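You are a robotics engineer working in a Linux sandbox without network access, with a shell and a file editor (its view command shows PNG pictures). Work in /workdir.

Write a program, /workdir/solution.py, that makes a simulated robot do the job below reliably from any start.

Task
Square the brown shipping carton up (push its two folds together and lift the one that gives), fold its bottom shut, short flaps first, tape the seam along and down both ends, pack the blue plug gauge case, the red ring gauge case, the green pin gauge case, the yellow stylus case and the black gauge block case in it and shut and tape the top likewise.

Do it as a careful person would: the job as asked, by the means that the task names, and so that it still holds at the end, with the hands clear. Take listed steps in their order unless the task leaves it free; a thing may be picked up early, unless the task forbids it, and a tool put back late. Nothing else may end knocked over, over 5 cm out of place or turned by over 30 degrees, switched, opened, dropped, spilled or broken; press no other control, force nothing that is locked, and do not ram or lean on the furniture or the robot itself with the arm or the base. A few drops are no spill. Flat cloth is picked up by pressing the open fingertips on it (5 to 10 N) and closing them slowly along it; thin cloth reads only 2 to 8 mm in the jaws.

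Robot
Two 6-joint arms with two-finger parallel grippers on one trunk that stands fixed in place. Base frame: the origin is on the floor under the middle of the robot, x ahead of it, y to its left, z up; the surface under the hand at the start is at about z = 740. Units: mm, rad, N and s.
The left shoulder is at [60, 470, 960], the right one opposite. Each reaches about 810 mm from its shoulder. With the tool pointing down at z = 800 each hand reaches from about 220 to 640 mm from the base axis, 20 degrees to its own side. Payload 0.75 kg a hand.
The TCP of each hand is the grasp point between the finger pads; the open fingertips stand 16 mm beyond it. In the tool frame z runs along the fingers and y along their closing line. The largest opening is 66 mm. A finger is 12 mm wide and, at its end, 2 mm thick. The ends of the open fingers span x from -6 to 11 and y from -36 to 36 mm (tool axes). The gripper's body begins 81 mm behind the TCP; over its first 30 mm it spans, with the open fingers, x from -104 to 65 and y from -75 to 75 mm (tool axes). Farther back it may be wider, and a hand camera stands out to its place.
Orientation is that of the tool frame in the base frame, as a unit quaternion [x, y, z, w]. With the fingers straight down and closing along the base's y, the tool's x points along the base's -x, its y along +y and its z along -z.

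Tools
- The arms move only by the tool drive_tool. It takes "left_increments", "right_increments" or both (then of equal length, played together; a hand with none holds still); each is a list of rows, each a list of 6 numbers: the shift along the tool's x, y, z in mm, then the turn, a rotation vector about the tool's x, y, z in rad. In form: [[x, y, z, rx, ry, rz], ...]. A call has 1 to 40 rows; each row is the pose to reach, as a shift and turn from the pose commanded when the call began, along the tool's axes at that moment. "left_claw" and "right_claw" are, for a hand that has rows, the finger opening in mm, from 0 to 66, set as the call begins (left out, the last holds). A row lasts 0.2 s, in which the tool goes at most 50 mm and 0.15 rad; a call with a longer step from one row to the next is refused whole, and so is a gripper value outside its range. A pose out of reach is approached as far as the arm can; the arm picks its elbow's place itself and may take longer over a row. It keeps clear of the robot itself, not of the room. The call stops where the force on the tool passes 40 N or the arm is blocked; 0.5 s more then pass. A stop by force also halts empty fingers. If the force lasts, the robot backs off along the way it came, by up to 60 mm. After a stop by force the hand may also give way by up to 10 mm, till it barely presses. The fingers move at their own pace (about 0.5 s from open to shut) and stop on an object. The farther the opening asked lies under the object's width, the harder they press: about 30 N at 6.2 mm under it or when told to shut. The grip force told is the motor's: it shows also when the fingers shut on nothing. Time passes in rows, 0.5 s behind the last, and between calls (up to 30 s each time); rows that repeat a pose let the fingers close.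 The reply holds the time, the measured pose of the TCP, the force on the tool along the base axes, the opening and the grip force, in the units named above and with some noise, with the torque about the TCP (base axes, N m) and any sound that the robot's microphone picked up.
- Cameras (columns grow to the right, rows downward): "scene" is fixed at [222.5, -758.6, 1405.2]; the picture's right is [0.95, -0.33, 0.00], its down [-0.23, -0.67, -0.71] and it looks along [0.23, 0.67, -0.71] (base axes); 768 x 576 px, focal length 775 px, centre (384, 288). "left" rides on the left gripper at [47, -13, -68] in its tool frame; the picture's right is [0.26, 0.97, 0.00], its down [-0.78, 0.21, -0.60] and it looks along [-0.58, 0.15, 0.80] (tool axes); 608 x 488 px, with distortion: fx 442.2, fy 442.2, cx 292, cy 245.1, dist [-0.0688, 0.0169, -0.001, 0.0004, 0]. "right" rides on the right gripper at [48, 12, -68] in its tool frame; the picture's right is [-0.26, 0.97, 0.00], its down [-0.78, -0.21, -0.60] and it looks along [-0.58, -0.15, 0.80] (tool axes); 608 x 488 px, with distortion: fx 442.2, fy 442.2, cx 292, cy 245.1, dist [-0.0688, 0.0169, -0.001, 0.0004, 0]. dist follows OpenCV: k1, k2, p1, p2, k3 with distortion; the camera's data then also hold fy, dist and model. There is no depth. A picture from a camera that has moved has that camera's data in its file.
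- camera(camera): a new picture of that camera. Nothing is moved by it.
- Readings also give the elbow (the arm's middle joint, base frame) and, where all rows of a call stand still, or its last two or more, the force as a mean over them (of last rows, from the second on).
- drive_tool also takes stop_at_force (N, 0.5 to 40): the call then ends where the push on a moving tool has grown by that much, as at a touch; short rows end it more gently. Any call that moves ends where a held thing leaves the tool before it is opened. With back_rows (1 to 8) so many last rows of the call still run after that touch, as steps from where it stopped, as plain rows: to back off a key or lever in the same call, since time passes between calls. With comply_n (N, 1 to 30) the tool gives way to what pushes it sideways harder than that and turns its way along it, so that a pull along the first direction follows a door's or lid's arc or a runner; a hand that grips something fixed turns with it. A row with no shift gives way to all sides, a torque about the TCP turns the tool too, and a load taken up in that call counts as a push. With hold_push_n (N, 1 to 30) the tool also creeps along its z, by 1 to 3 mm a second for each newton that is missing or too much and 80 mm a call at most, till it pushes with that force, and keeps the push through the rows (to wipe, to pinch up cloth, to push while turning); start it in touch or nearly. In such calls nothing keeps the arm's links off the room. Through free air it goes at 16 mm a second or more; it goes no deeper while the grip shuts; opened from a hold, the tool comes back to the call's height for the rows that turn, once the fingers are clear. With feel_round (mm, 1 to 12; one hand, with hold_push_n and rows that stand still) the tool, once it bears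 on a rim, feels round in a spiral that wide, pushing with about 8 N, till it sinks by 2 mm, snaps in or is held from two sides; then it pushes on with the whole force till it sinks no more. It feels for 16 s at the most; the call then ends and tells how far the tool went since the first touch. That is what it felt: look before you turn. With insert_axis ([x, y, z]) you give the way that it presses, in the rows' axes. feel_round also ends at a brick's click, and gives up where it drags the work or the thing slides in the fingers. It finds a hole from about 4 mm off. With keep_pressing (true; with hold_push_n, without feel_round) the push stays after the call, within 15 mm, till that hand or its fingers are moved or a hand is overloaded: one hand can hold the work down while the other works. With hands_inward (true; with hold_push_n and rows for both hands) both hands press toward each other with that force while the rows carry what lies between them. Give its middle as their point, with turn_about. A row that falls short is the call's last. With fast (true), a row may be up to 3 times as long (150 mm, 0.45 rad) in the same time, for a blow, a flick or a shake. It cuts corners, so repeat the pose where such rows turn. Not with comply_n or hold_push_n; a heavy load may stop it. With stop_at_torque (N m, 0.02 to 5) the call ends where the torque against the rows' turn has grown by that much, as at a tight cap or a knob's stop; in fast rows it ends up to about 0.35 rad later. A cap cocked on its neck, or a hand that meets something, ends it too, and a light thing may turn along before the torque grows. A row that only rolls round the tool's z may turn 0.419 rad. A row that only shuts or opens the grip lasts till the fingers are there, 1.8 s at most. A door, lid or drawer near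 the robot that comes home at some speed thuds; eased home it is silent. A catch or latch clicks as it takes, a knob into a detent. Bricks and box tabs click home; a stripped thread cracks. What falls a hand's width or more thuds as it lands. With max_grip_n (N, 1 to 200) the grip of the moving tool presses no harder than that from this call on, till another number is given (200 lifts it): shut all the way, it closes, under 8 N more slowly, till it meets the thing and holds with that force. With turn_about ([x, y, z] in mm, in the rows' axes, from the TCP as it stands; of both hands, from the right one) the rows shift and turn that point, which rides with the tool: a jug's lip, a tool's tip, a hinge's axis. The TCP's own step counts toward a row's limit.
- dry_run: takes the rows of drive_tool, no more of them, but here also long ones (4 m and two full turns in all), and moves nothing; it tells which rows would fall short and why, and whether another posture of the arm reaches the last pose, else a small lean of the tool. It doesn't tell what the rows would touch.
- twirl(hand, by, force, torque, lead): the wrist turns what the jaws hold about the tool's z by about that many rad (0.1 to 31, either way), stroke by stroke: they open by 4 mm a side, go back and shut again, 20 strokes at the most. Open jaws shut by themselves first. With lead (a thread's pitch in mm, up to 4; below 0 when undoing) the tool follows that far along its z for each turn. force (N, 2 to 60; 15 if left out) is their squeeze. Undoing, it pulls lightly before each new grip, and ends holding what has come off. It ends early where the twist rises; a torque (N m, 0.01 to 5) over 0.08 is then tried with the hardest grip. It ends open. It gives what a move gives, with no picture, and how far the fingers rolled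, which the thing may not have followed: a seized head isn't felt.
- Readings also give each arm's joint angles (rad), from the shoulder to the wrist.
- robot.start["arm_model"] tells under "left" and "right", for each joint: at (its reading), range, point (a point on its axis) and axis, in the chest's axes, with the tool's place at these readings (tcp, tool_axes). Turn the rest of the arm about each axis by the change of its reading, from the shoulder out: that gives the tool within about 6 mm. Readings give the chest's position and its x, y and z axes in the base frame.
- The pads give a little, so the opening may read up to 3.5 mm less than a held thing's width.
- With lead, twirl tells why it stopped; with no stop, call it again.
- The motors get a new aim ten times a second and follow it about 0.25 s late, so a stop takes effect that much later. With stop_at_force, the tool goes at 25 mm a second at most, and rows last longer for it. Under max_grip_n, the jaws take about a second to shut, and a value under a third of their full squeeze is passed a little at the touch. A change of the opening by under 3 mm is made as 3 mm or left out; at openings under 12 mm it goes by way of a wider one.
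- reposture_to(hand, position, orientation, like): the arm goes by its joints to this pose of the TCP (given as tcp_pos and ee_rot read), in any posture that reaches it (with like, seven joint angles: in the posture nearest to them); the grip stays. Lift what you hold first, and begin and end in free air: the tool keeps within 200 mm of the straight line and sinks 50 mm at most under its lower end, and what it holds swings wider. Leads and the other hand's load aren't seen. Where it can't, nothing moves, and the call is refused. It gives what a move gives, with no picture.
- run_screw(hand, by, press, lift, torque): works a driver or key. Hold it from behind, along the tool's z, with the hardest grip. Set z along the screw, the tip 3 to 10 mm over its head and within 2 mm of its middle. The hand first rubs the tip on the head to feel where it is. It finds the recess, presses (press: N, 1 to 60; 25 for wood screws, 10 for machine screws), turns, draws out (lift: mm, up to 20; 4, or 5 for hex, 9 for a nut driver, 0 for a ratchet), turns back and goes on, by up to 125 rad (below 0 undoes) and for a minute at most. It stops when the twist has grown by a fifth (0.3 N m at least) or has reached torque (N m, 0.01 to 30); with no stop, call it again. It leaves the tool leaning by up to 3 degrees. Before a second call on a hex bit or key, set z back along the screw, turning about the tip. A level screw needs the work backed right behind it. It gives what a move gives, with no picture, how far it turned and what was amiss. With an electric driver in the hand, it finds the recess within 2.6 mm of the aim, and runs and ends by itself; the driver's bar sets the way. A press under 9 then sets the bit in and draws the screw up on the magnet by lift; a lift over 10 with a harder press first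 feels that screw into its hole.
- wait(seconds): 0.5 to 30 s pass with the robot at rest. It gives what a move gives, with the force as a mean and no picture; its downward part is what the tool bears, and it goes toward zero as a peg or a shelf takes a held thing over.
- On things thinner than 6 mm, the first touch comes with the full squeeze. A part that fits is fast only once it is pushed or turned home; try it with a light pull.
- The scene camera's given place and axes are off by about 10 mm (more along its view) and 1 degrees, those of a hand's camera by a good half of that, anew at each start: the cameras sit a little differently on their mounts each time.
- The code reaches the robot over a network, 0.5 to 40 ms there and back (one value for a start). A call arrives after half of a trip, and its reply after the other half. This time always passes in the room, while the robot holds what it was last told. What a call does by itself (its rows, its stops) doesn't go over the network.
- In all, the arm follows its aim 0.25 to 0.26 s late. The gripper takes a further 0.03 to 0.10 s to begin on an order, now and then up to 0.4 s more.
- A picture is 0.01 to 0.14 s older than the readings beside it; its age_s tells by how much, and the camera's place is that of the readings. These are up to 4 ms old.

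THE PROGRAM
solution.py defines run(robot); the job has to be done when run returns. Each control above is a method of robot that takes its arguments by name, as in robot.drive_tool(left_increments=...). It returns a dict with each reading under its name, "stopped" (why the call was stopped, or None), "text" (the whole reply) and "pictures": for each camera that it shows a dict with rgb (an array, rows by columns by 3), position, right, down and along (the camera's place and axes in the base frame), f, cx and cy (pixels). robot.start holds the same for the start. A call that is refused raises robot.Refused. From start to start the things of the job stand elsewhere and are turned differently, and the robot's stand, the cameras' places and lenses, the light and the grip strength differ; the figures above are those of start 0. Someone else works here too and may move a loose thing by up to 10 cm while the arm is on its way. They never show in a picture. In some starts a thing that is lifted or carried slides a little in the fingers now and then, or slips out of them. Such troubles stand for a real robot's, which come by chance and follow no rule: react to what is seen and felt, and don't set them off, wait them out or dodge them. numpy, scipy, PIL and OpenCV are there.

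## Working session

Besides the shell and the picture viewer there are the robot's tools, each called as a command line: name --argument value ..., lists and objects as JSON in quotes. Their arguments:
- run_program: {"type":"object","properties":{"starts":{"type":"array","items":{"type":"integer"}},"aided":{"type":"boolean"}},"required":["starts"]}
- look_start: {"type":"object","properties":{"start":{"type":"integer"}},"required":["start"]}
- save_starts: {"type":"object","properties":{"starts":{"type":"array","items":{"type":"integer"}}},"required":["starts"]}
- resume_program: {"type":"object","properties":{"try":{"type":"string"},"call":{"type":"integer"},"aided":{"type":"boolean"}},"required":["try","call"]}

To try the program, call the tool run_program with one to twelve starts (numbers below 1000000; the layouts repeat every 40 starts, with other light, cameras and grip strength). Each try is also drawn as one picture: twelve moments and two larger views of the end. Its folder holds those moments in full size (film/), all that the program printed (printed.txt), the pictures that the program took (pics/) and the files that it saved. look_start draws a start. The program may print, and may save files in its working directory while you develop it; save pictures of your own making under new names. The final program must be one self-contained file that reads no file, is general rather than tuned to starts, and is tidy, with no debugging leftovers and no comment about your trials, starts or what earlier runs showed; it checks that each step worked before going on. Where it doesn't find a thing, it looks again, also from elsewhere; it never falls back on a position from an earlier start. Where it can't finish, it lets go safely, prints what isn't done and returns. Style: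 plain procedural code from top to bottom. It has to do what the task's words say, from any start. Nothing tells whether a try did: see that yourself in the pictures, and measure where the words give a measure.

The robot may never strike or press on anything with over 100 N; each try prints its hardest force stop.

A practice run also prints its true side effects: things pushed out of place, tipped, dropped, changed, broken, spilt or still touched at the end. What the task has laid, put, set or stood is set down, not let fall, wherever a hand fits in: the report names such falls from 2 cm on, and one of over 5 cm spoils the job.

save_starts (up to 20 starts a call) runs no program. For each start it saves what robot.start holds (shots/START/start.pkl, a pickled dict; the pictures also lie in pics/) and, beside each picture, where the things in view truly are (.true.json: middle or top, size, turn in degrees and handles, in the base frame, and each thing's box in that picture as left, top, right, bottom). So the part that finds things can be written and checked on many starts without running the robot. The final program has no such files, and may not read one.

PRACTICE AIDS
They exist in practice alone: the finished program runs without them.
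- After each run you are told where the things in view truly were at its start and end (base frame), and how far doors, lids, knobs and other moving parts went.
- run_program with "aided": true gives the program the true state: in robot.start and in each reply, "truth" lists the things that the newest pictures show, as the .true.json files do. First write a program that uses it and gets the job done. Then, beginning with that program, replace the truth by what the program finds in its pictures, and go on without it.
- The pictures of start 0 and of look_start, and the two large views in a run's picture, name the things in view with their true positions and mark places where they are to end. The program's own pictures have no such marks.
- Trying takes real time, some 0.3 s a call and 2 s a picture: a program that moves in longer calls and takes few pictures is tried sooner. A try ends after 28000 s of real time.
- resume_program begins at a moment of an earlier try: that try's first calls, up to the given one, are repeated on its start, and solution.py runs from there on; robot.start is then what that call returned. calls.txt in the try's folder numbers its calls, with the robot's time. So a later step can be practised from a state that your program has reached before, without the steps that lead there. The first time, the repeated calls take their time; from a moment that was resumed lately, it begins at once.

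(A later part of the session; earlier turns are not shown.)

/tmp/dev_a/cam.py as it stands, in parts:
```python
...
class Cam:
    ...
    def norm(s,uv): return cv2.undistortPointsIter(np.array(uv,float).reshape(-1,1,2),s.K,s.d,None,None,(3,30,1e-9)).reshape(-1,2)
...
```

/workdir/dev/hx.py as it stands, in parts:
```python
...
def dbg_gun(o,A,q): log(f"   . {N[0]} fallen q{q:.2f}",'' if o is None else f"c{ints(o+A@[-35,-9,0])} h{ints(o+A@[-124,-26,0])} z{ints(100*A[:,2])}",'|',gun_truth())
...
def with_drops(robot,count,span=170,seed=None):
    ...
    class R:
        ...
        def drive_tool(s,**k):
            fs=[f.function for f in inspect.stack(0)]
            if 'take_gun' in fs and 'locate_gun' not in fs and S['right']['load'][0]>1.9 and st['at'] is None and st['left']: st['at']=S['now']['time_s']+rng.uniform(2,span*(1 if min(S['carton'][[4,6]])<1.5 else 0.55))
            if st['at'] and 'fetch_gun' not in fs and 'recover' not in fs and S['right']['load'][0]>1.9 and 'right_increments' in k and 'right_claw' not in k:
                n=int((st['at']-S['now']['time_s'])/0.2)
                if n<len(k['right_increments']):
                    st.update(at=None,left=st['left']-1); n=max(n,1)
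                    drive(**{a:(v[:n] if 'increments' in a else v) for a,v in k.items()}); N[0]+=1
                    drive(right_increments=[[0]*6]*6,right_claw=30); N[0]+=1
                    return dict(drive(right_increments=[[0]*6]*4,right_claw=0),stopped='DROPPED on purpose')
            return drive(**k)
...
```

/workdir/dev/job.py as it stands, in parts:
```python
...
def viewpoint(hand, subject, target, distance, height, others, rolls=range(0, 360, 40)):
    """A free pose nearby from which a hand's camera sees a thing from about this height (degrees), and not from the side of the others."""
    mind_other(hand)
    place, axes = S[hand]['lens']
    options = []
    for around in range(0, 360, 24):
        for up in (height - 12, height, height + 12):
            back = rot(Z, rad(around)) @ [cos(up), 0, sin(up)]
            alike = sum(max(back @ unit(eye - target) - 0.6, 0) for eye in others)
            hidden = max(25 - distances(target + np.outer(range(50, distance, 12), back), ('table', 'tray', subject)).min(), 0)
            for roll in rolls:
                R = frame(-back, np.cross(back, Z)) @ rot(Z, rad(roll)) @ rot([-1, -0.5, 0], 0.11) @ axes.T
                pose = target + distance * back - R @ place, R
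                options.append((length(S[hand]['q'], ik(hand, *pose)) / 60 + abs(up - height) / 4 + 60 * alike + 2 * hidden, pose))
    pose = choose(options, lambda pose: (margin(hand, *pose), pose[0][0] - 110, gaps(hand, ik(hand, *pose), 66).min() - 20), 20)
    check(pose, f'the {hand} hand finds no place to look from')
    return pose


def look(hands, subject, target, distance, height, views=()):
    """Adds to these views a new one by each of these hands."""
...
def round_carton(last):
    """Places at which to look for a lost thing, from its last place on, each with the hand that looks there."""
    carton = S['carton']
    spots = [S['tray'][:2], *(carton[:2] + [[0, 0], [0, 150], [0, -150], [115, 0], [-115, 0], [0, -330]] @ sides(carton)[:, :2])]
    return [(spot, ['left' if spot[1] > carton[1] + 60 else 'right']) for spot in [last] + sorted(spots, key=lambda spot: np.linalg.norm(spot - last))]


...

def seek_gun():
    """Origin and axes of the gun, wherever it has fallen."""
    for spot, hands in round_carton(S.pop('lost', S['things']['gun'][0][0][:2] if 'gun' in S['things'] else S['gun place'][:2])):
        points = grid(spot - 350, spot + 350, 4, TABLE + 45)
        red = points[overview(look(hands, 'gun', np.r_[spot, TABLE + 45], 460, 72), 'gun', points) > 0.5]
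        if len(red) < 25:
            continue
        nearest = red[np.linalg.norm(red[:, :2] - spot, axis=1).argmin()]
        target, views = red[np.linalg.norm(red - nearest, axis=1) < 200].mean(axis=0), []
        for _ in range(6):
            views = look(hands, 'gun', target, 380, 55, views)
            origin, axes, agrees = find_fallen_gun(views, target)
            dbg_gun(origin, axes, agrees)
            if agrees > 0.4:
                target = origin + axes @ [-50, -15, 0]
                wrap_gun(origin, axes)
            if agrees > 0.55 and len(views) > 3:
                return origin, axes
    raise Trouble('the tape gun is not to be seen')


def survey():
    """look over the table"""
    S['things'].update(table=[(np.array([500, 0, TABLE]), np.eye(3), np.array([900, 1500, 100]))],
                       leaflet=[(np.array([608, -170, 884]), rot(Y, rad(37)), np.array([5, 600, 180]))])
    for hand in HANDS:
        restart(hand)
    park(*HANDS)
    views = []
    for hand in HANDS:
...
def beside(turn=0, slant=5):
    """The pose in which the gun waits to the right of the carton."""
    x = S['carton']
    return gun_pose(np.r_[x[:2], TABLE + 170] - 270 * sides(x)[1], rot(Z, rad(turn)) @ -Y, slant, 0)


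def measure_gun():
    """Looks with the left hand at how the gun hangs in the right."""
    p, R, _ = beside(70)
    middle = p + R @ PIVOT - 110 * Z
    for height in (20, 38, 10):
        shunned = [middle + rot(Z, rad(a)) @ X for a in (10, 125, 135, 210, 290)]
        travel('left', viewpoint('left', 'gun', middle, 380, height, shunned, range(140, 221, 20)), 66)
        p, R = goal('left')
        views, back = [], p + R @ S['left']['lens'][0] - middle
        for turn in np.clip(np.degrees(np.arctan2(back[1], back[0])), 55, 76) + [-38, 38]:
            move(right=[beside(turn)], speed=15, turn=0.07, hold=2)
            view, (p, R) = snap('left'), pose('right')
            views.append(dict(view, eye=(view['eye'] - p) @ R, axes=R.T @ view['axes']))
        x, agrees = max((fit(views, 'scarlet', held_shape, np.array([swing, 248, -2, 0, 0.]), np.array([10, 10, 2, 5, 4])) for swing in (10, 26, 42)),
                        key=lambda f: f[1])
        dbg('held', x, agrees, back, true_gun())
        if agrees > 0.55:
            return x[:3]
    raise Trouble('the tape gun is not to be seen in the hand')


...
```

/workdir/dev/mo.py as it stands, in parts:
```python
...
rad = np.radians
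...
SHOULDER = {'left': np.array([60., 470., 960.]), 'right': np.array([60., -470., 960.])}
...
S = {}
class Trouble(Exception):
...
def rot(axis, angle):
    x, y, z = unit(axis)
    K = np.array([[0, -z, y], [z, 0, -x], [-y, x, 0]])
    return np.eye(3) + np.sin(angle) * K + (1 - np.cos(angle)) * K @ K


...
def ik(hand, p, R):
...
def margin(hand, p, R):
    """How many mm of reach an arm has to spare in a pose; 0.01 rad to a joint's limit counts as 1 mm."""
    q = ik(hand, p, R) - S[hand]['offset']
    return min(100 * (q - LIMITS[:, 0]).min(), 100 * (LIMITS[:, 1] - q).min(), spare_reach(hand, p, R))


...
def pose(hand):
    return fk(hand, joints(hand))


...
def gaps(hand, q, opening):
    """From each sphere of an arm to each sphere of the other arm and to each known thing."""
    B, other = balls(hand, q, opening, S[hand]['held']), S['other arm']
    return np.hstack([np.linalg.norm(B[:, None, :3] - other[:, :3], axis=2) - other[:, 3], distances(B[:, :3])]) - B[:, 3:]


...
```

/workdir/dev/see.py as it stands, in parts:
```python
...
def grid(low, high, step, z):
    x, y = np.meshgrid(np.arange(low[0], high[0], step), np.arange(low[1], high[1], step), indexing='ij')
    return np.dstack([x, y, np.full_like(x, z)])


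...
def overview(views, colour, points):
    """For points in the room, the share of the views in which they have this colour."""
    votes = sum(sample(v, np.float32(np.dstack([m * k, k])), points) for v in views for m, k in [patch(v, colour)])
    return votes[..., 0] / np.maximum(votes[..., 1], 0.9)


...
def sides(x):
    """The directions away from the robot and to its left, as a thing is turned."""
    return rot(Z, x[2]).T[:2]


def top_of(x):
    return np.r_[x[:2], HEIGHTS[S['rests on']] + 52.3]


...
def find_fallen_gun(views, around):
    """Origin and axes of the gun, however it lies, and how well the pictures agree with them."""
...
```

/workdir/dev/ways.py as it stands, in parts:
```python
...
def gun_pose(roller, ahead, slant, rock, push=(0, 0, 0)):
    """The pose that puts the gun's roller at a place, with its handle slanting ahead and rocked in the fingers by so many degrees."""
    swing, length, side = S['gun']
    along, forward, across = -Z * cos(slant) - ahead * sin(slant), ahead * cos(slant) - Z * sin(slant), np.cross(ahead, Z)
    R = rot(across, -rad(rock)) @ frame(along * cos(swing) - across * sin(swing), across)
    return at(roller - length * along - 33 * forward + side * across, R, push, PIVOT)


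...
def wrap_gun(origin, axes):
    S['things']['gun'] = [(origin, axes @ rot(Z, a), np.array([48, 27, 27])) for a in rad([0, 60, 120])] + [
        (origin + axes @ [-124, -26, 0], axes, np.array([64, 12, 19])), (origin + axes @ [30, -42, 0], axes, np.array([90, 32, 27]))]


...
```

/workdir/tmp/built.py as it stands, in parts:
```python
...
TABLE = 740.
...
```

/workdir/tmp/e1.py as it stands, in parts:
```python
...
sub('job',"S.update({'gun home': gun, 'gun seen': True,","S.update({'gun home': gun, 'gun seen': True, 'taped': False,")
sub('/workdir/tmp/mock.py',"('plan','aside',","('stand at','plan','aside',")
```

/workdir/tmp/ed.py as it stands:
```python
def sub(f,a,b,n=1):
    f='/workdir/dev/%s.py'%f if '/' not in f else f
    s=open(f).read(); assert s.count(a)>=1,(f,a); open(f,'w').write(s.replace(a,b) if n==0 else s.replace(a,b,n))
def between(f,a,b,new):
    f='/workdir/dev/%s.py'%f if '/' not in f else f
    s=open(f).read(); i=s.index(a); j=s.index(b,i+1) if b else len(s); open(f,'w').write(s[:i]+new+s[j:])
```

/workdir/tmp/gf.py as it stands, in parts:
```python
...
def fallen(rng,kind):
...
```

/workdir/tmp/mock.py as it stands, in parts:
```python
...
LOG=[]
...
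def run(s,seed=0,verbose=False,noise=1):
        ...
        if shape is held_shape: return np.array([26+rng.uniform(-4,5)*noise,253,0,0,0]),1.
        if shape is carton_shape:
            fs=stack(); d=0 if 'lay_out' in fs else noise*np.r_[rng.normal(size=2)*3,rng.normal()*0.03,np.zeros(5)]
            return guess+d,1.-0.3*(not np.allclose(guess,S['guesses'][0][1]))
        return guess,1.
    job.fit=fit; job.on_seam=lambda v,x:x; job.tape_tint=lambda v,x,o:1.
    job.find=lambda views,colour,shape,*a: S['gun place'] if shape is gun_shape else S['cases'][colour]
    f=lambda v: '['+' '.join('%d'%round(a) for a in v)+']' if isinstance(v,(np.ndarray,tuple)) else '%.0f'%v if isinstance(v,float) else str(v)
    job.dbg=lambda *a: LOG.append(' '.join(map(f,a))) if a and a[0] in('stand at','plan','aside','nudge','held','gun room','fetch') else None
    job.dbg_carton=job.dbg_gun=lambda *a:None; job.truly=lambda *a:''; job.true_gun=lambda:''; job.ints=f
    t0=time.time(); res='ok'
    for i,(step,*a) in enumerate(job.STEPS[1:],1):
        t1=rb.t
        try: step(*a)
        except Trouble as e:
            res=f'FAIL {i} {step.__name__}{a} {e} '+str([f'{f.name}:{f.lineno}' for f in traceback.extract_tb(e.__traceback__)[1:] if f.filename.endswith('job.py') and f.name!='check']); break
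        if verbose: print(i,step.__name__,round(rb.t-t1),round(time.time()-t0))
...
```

```bash
cd /workdir/tmp; cat > e5.py <<'E'
from ed import *
between('job',"def seek_gun():","def survey():",'''def seek_gun():
    """Origin and axes of the gun, wherever it has fallen."""
    for spot, hands in round_carton(S.get('lost', S['things']['gun'][0][0][:2] if 'gun' in S['things'] else S['gun place'][:2])):
        points = grid(spot - 350, spot + 350, 4, TABLE + 45)
        red = points[overview(look(hands, 'gun', np.r_[spot, TABLE + 45], 460, 72), 'gun', points) > 0.5]
        red = red[np.linalg.norm(red[:, :2] - S['cases']['red'][:2], axis=1) > 70]
        if len(red) < 25:
            continue
        nearest = red[np.linalg.norm(red[:, :2] - spot, axis=1).argmin()]
        target, views, last = red[np.linalg.norm(red - nearest, axis=1) < 200].mean(axis=0), [], np.zeros(12)
        for _ in range(7):
            views = look(hands, 'gun', target, 400, 60, views)
            origin, axes, agrees = find_fallen_gun(views, target)
            dbg_gun(origin, axes, agrees)
            if agrees < 0.5:
                continue
            target, found = origin + axes @ [-50, -15, 0], np.r_[origin, 60 * axes.ravel()]
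            wrap_gun(origin, axes)
            if len(views) > 3 and np.linalg.norm(found - last) < 20:
                S.pop('lost', None)
                return origin, axes
            last = found
    raise Trouble('the tape gun is not to be seen')


''')
sub('job',"lambda pose: (margin(hand, *pose), pose[0][0] - 110, gaps(hand, ik(hand, *pose), 66).min() - 20), 20)",
"""lambda pose: (margin(hand, *pose), pose[0][0] - 110, np.linalg.norm((pose[0] - SHOULDER[hand])[:2]) - 170,
                                         gaps(hand, ik(hand, *pose), 66).min() - 20), 20)""")
between('job','''    """The pose in which the gun waits to the right of the carton."""''',"def measure_gun():",'''    """The pose in which the gun waits to the right of the carton, away from the table's edge."""
    place = top_of(S['carton']) - 270 * sides(S['carton'])[1] - 15 * Z
    return gun_pose(np.maximum(place, [min(S['edge'] + 220, 450), -1000, 0]), rot(Z, rad(turn)) @ -Y, slant, 0)


''')
sub('hx',"rng.uniform(2,span","rng.uniform(9,span")
sub('hx',"right_claw=30); N[0]+=1","right_claw=40); N[0]+=1")
sub('/workdir/tmp/mock.py',"job.dbg=lambda *a: LOG.append(","job.dbg=lambda *a: LOG.append('az%d el%d m%d'%(np.degrees(np.arctan2(a[3][1],a[3][0])),np.degrees(np.arcsin(a[3][2]/380)),margin('right',*beside(114)[:2]))) if a and a[0]=='held' else LOG.append(")
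E
python3 e5.py; cat gf.py | head -40; (python3 mock.py $(seq 0 19) > mock.log &); python3 mock.py $(seq 20 39) > mock2.log; sleep 25; cat mock.log mock2.log | sed 's/; gun room[^;]*//g; s/gun room [0-9]*;//; s/plan [^;]*;//g; s/stand at[^;]*;//; s/aside[^;]*;//' | cut -c1-150
```

```text
"""random falls of the gun: can it be fetched?"""
from mock import *
import copy
def fallen(rng,kind):
    c=S['carton']; w,u=sides(c)
    for _ in range(3000):
        yaw=rng.uniform(-np.pi,np.pi); p=np.r_[c[:2],0]+[rng.uniform(-200,120),rng.uniform(-420,-130) if rng.uniform()<.8 else rng.uniform(-130,260),0]
        roll={'up':0,'down':np.pi,'edge':rng.choice([-1,1])*np.pi/2,'lean':rng.uniform(-3,3)}[kind]; pitch=rng.uniform(.2,1.) if kind=='lean' else 0
        A=rot(Z,yaw)@rot(Y,pitch)@rot(X,roll); P=np.vstack(gun_points())@A.T; p[2]=TABLE+3-P[:,2].min()
        if kind in('up','down'): p[2]=TABLE+29
        d=distances(p+P,('table','gun','tray')).min(); inside=np.all(np.abs(sides(c)[:,:2]@(p[:2]-c[:2]))<[80,115])
        dh=distances(p+gun_points()[0]@A.T,('table','gun','tray')).min()
        if d>1 and not inside and p[0]>S['edge']+10 and (kind!='lean' or dh<8): return p,A
    return None,None
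def trial(s,n):
    steps=job.STEPS; rng=np.random.default_rng(s); job.STEPS=steps[:5] if s%2 else steps[:15]; r=run(s); job.STEPS=steps
    if 'ok' not in r: print(r); return
    note_carton(np.r_[S['carton'][:4],rad([90]*4)]); S['guesses']=S['guesses'][:1]; job.park(*HANDS)
    base={k:copy.deepcopy(v) for k,v in S.items() if k!='robot'}
    for i in range(n):
        S.update(copy.deepcopy(base)); kind=['up','up','down','edge','lean','lean'][i%6]; o,A=fallen(rng,kind)
        if o is None: continue
        LOG.clear(); t0=time.time(); o0=o; res='LOOP'
        try:
            for k in range(4):
                wrap_gun(o,A); S.pop('lost',None); views=[]; hands=round_carton(o[:2])[0][1]
                for _ in range(4): views=job.look(hands,'gun',o+A@[-50,-15,0],380,55,views)
                job.fetch_gun(o,A)
                if 'lost' not in S: res='ok'; break
                o=S['things']['gun'][0][0]
        except Trouble as e: res='FAIL '+str(e)+str([f'{f.name}:{f.lineno}' for f in traceback.extract_tb(e.__traceback__)[1:] if f.filename.endswith('job.py') and f.name!='check'])
        print(s,kind,np.round(o0),np.round(A[:,0],1),np.round(A[:,2],1),np.round(S['carton'][:2]),res,LOG,round(time.time()-t0),flush=True)
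for s in sys.argv[1:]: trial(int(s),6)
0 ok T1029 cpu31 |     az95 el32 m-3; az95 el32 m-3;  az95 el31 m22; az95 el31 m22
1 ok T1153 cpu12 |     az120 el32 m-9; az95 el19 m-8;  az95 el31 m18; az95 el31 m18
2 ok T1205 cpu19 |     az95 el19 m-10; az95 el19 m-10;  az95 el31 m19; az95 el31 m19
3 ok T1106 cpu13 |     az95 el19 m-10; az95 el19 m-10;  az95 el31 m19; az95 el31 m19
4 ok T1121 cpu15 |    az95 el19 m-10; az95 el19 m-10;  az95 el32 m18; az95 el32 m17
5 ok T1129 cpu10 |     az95 el19 m-11; az95 el19 m-12;  az95 el31 m19; az95 el31 m18
6 ok T1062 cpu9 |    az96 el32 m-4; az95 el19 m-5;  az95 el31 m22; az95 el31 m21
7 ok T1084 cpu9 |     az95 el19 m-10; az95 el19 m-10;  az95 el19 m16; az95 el19 m16
8 ok T1167 cpu12 |     az71 el19 m2; az95 el32 m1;  az71 el19 m26; az71 el19 m25
9 ok T1146 cpu12 |     az95 el19 m-12; az95 el32 m-12;  az95 el31 m15; az95 el32 m15
10 ok T1011 cpu32 |    az95 el19 m-5; az95 el19 m-4;  az95 el31 m19; az95 el31 m19
11 ok T1040 cpu10 |    az96 el32 m-1; az95 el32 m-2;  az95 el31 m26; az95 el31 m26
12 ok T1115 cpu20 |     az95 el19 m-10; az95 el32 m-10;  az95 el32 m17; az95 el31 m18
13 ok T1094 cpu17 |     az95 el19 m-11; az95 el19 m-10;  az95 el31 m19; az95 el31 m20
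14 ok T1125 cpu12 |    az95 el19 m-7; az95 el19 m-7;  az95 el31 m22; az95 el31 m22
15 ok T1050 cpu12 |     az95 el19 m-15; az95 el19 m-16;  az95 el19 m15; az95 el19 m16
16 ok T1125 cpu17 |     az95 el19 m-11; az95 el19 m-11;  az95 el31 m19; az95 el31 m18
17 ok T1049 cpu10 |     az96 el32 m-5; az95 el32 m-5;  az95 el31 m22; az95 el31 m21
18 ok T1095 cpu23 |     az95 el19 m-13; az95 el19 m-12;  az120 el32 m16; az95 el32 m16
20 ok T1029 cpu21 |     az95 el19 m-15; az95 el19 m-14;  az120 el32 m17; az95 el19 m16
21 ok T1010 cpu24 |    az96 el32 m-2; az95 el32 m-2;  az95 el31 m24; az95 el31 m24
22 ok T1128 cpu10 |     az95 el19 m-11; az95 el19 m-11;  az95 el31 m19; az95 el31 m19
23 ok T1108 cpu9 |    az95 el19 m-11; az95 el19 m-11;  az95 el31 m18; az95 el31 m19
24 ok T1088 cpu9 |     az96 el32 m-6; az95 el19 m-7;  az95 el31 m20; az95 el31 m20
25 ok T1082 cpu11 |     az95 el32 m-1; az95 el32 m-1;  az71 el19 m25; az95 el31 m24
26 ok T1082 cpu10 |     az95 el32 m0; az95 el32 m0;  az71 el19 m26; az71 el19 m26
27 ok T1223 cpu22 |     az71 el19 m1; az71 el19 m2;  az71 el19 m26; az71 el19 m26
28 ok T1133 cpu10 |     az95 el19 m-8; az95 el32 m-8;  az120 el32 m18; az95 el19 m18
29 ok T1087 cpu11 |     az95 el32 m-1; az95 el32 m0;  az71 el19 m25; az71 el19 m25
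30 ok T1128 cpu10 |    az95 el32 m-2; az95 el32 m-5;  az71 el19 m26; az71 el19 m26
31 ok T1105 cpu22 |     az95 el19 m-6; az95 el19 m-5;  az95 el32 m20; az95 el32 m20
32 ok T1044 cpu9 |    az95 el32 m-1; az95 el32 m0;  az71 el19 m25; az71 el19 m25
33 ok T1099 cpu15 |    az95 el19 m-11; az95 el32 m-11;  az95 el31 m17; az95 el31 m16
34 ok T1194 cpu16 |     az95 el32 m-4; az95 el32 m-4;  az95 el31 m23; az95 el31 m24
35 ok T1167 cpu10 |     az95 el19 m-12; az95 el19 m-11;  az95 el31 m19; az95 el31 m19
36 ok T1064 cpu23 |    az95 el32 m-4; az95 el19 m-4;  az95 el31 m22; az95 el31 m22
37 ok T1191 cpu12 |     az95 el19 m-13; az95 el19 m-12;  az95 el31 m16; az95 el31 m17
38 ok T1109 cpu11 |    az95 el32 m-4; az95 el19 m-4;  az95 el31 m23; az95 el31 m22
39 ok T1132 cpu11 |    az95 el32 m-5; az95 el19 m-5;  az95 el31 m22; az95 el31 m21
```

```bash
cd /workdir; ls; wc -l dev/*.py; cat z.sh t.sh; cat dev/hx.py
```

```text
build.py
dev
last.sh
old
pics
pr.sh
runs
shots
solution.py
start0
t.sh
tmp
x.sh
y.sh
z.sh
   108 dev/aid.py
    19 dev/cam.py
     6 dev/head.py
   116 dev/hx.py
   835 dev/job.py
    47 dev/kin.py
   141 dev/lib.py
   350 dev/mo.py
    22 dev/off.py
   420 dev/see.py
   327 dev/ways.py
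  2391 total
#!/bin/bash
# z.sh last [run call]  : writes the development solution.py
echo "import sys; sys.path.insert(0,'/workdir/dev')
from hx import *
def run(robot): go(robot,$1${2:+,('$2',$3)})" > /workdir/solution.py
#!/bin/bash
# t.sh run-prefix [grep pattern] [width]
for d in /workdir/runs/$1*; do echo "--- $(basename $d)"; grep -E "${2:-.}" $d/trace.txt | cut -c1-${3:-210}; done
"""development harness: logs, truth comparison, checkpoints"""
import sys,pickle,time,traceback,inspect
sys.path.insert(0,'/workdir/dev')
import mo,see,ways,job
from job import *
from lib import carton_truth
np.set_printoptions(precision=1,suppress=True,linewidth=250)
T={}; N=[0]; OUT=[None]; VIEWS=[]
def log(*a): print(*a,file=OUT[0],flush=True)
def ints(v): return '['+' '.join('%d'%round(float(a)) for a in v)+']'
def take(o):
    for t in o.get('truth',[]): T[t['name'].replace('brown shipping ','')]=dict(t,n=N[0])
def true_carton():
    C,R,th=carton_truth(S['now']['truth']); return C+80*(R[:,0]*np.cos(th)+R[:,2]*np.sin(th)),R,th
def angles():
    out=[]
    for k,t in sorted(T.items()):
        if t['n']==N[0] and 'now' in t and abs(t['now'])>3 and 'back wall' not in k and not('right wall' in k and T.get('carton left wall',{}).get('n')==N[0]): out.append(''.join(w[0] for w in k.split()[1:]).upper()+f"={t['now']:.0f}")
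    try:
        M,R,th=true_carton(); u=-R[:,0]; out.append(f"M{ints(M)} y{np.degrees(np.arctan2(-u[0],u[1])):.0f} t{np.degrees(np.arcsin(u[2])):.0f},{np.degrees(np.arctan2(-R[2,1],R[2,2])):.0f}")
    except Exception: pass
    return ' '.join(out)
def truly(name):
    t=[t for k,t in T.items() if k.startswith(name) and ('gun' if 'tape' in name else 'case') in k]
    return f"{ints(t[0]['centre'])} y{t[0].get('yaw',0):.0f}"+('' if t[0]['n']==N[0] else ' old') if t else '?'
def where():
    return '<'.join([f.function for f in inspect.stack(0) if f.filename.endswith('job.py') and f.function not in('attempt','run','<lambda>','<listcomp>')][:2])
def state(hs):
    s=''
    for h in hs:
        (p,R),(g,G)=pose(h),goal(h); t=S[h]['tip']
        s+=f" {h[0]}{ints(p+R@t)} e{ints(p+R@t-g-G@t)} F{ints(S['now'][h+'_ft_force'])} w{width(h):.0f}"
    return s
class Proxy:
    def __init__(s,r): s.r=r; s.start=r.start; s.Refused=r.Refused
    def __getattr__(s,name):
        def f(**k):
            o=getattr(s.r,name)(**k); N[0]+=1; take(o); S['now'].update(o)
            fs=[f.function for f in inspect.stack(0)]
            if name=='drive_tool' and ('travel' not in fs or o['stopped']) or name=='wait':
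                log(f"#{N[0]} {where()}"+state([h for h in HANDS if h+'_increments' in k or name=='wait']),str(o['stopped'] or '')[:70],str(o.get('heard','')),'|',angles(),EXTRA[0]())
            for key in o:
                if 'out of reach' in key: log('  >>',N[0],key,o[key])
            return o
        return f
EXTRA=[lambda:'']
def plain(): return {k:dict(v,undo=None) if k in HANDS else v for k,v in S.items() if k not in('robot','now')}
_snap=see.snap
def snap(hand):
    v=_snap(hand); pickle.dump(dict(v,n=N[0],where=where(),truth=S['now'].get('truth'),width=width(hand),rests=S.get('rests on'),carton=S.get('carton')),open(f'view_{N[0]:04d}.pkl','wb')); return v
job.snap=snap
_attempt=job.attempt
def attempt(step,*a):
    pickle.dump(plain(),open(f'at_{N[0]}_{INDEX[0]}.pkl','wb')); log(f'=== step {INDEX[0]} {step.__name__} call {N[0]} t={S["now"]["time_s"]:.0f} real {time.time()-T0:.0f}')
    def inner(*a):
        try: return step(*a)
        except Exception as e:
            log('  !!',where(),repr(e)[:200],[f'{f.name}:{f.lineno}' for f in traceback.extract_tb(e.__traceback__)[1:]]); raise
    inner.__name__=step.__name__; inner.__doc__=step.__doc__
    try: return _attempt(inner,*a)
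    finally: INDEX[0]+=1
job.attempt=attempt; INDEX=[0]; T0=time.time()
def dbg(*a): log('   .',N[0],*[ints(v) if isinstance(v,np.ndarray) else round(v,2) if isinstance(v,float) else v for v in a])
def dbg_carton(x,q): log(f"   . {N[0]} locate {S['rests on']} {ints(x[:2])} {ints(np.degrees(x[2:]))} q{q:.2f} | {angles()}")
def true_gun():
    t=T.get('red tape gun')
    if not t or t['n']!=N[0]: return 'gun unseen'
    p,R=pose('right'); c,h=np.array(t['centre']),np.array(t['handles'][0])
    d=c-h; y=R[:,1]-(R[:,1]@d)*d/(d@d); d=unit(d); y=unit(y); ang=np.arctan2(17,89)
    a=d*np.cos(ang)-y*np.sin(ang); gy=d*np.sin(ang)+y*np.cos(ang)
    r=c+141*a-52*gy; al=R.T@a
    out=f"roller{ints(r)} sw{np.degrees(np.arctan2(al[0],al[2])):.0f} rock{np.degrees(np.arcsin(-al[1])):.0f}"
    try:
        M,C,_=true_carton(); u=-C[:,0]; out+=f" rel{ints([-(r-M)@u,(r-M)@np.cross(u,Z),r[2]-M[2]-52.3])}"
    except Exception: pass
    return out
EXTRA[0]=lambda: true_gun() if S['right']['load'][0]>1.9 else ''
def gun_truth():
    t=T.get('red tape gun')
    return f"c{ints(t['centre'])} h{ints(t['handles'][0])} yaw{t['yaw']:.0f} tilt{t.get('tilt',0):.0f}"+('' if t['n']==N[0] else ' old') if t else '?'
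def dbg_gun(o,A,q): log(f"   . {N[0]} fallen q{q:.2f}",'' if o is None else f"c{ints(o+A@[-35,-9,0])} h{ints(o+A@[-124,-26,0])} z{ints(100*A[:,2])}",'|',gun_truth())
job.dbg_gun=dbg_gun
see.dbg=dbg; job.true_gun=true_gun; job.dbg=dbg; job.dbg_carton=dbg_carton; job.truly=truly; job.ints=ints
def go(robot,last=99,resume=None,then=None):
    import glob
    OUT[0]=open('trace.txt','w'); robot=Proxy(robot); begin(robot); take(robot.start)
    try:
        if resume:
            f=glob.glob(f'/workdir/runs/{resume[0]}/at_{resume[1]}_*.pkl')[0]; S.update(pickle.load(open(f,'rb')))
            N[0]=resume[1]; INDEX[0]=int(f[:-4].split('_')[-1]); take(robot.start)
        for step in job.STEPS[INDEX[0]:last+1]:
            if not attempt(*step): log('GAVE UP'); return
        pickle.dump(plain(),open(f'at_{N[0]}_{INDEX[0]}.pkl','wb')); log(f'=== end call {N[0]} t={S["now"]["time_s"]:.0f} real {time.time()-T0:.0f}')
        if then: then()
    except Exception as e:
        log('FAILED',traceback.format_exc())
    finally:
        pickle.dump(plain(),open('last.pkl','wb'))
def with_drops(robot,count,span=170,seed=None):
    """practice only: lets the gun go at random moments"""
    rng=np.random.default_rng(seed or int(robot.start['left_tcp_pos'][0]*10)); st=dict(left=count,at=None); drive=robot.drive_tool
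    class R:
        start=robot.start; Refused=robot.Refused
        def __getattr__(s,n): return getattr(robot,n)
        def drive_tool(s,**k):
            fs=[f.function for f in inspect.stack(0)]
            if 'take_gun' in fs and 'locate_gun' not in fs and S['right']['load'][0]>1.9 and st['at'] is None and st['left']: st['at']=S['now']['time_s']+rng.uniform(9,span*(1 if min(S['carton'][[4,6]])<1.5 else 0.55))
            if st['at'] and 'fetch_gun' not in fs and 'recover' not in fs and S['right']['load'][0]>1.9 and 'right_increments' in k and 'right_claw' not in k:
                n=int((st['at']-S['now']['time_s'])/0.2)
                if n<len(k['right_increments']):
                    st.update(at=None,left=st['left']-1); n=max(n,1)
                    drive(**{a:(v[:n] if 'increments' in a else v) for a,v in k.items()}); N[0]+=1
                    drive(right_increments=[[0]*6]*6,right_claw=40); N[0]+=1
                    return dict(drive(right_increments=[[0]*6]*4,right_claw=0),stopped='DROPPED on purpose')
            return drive(**k)
    return R()
```

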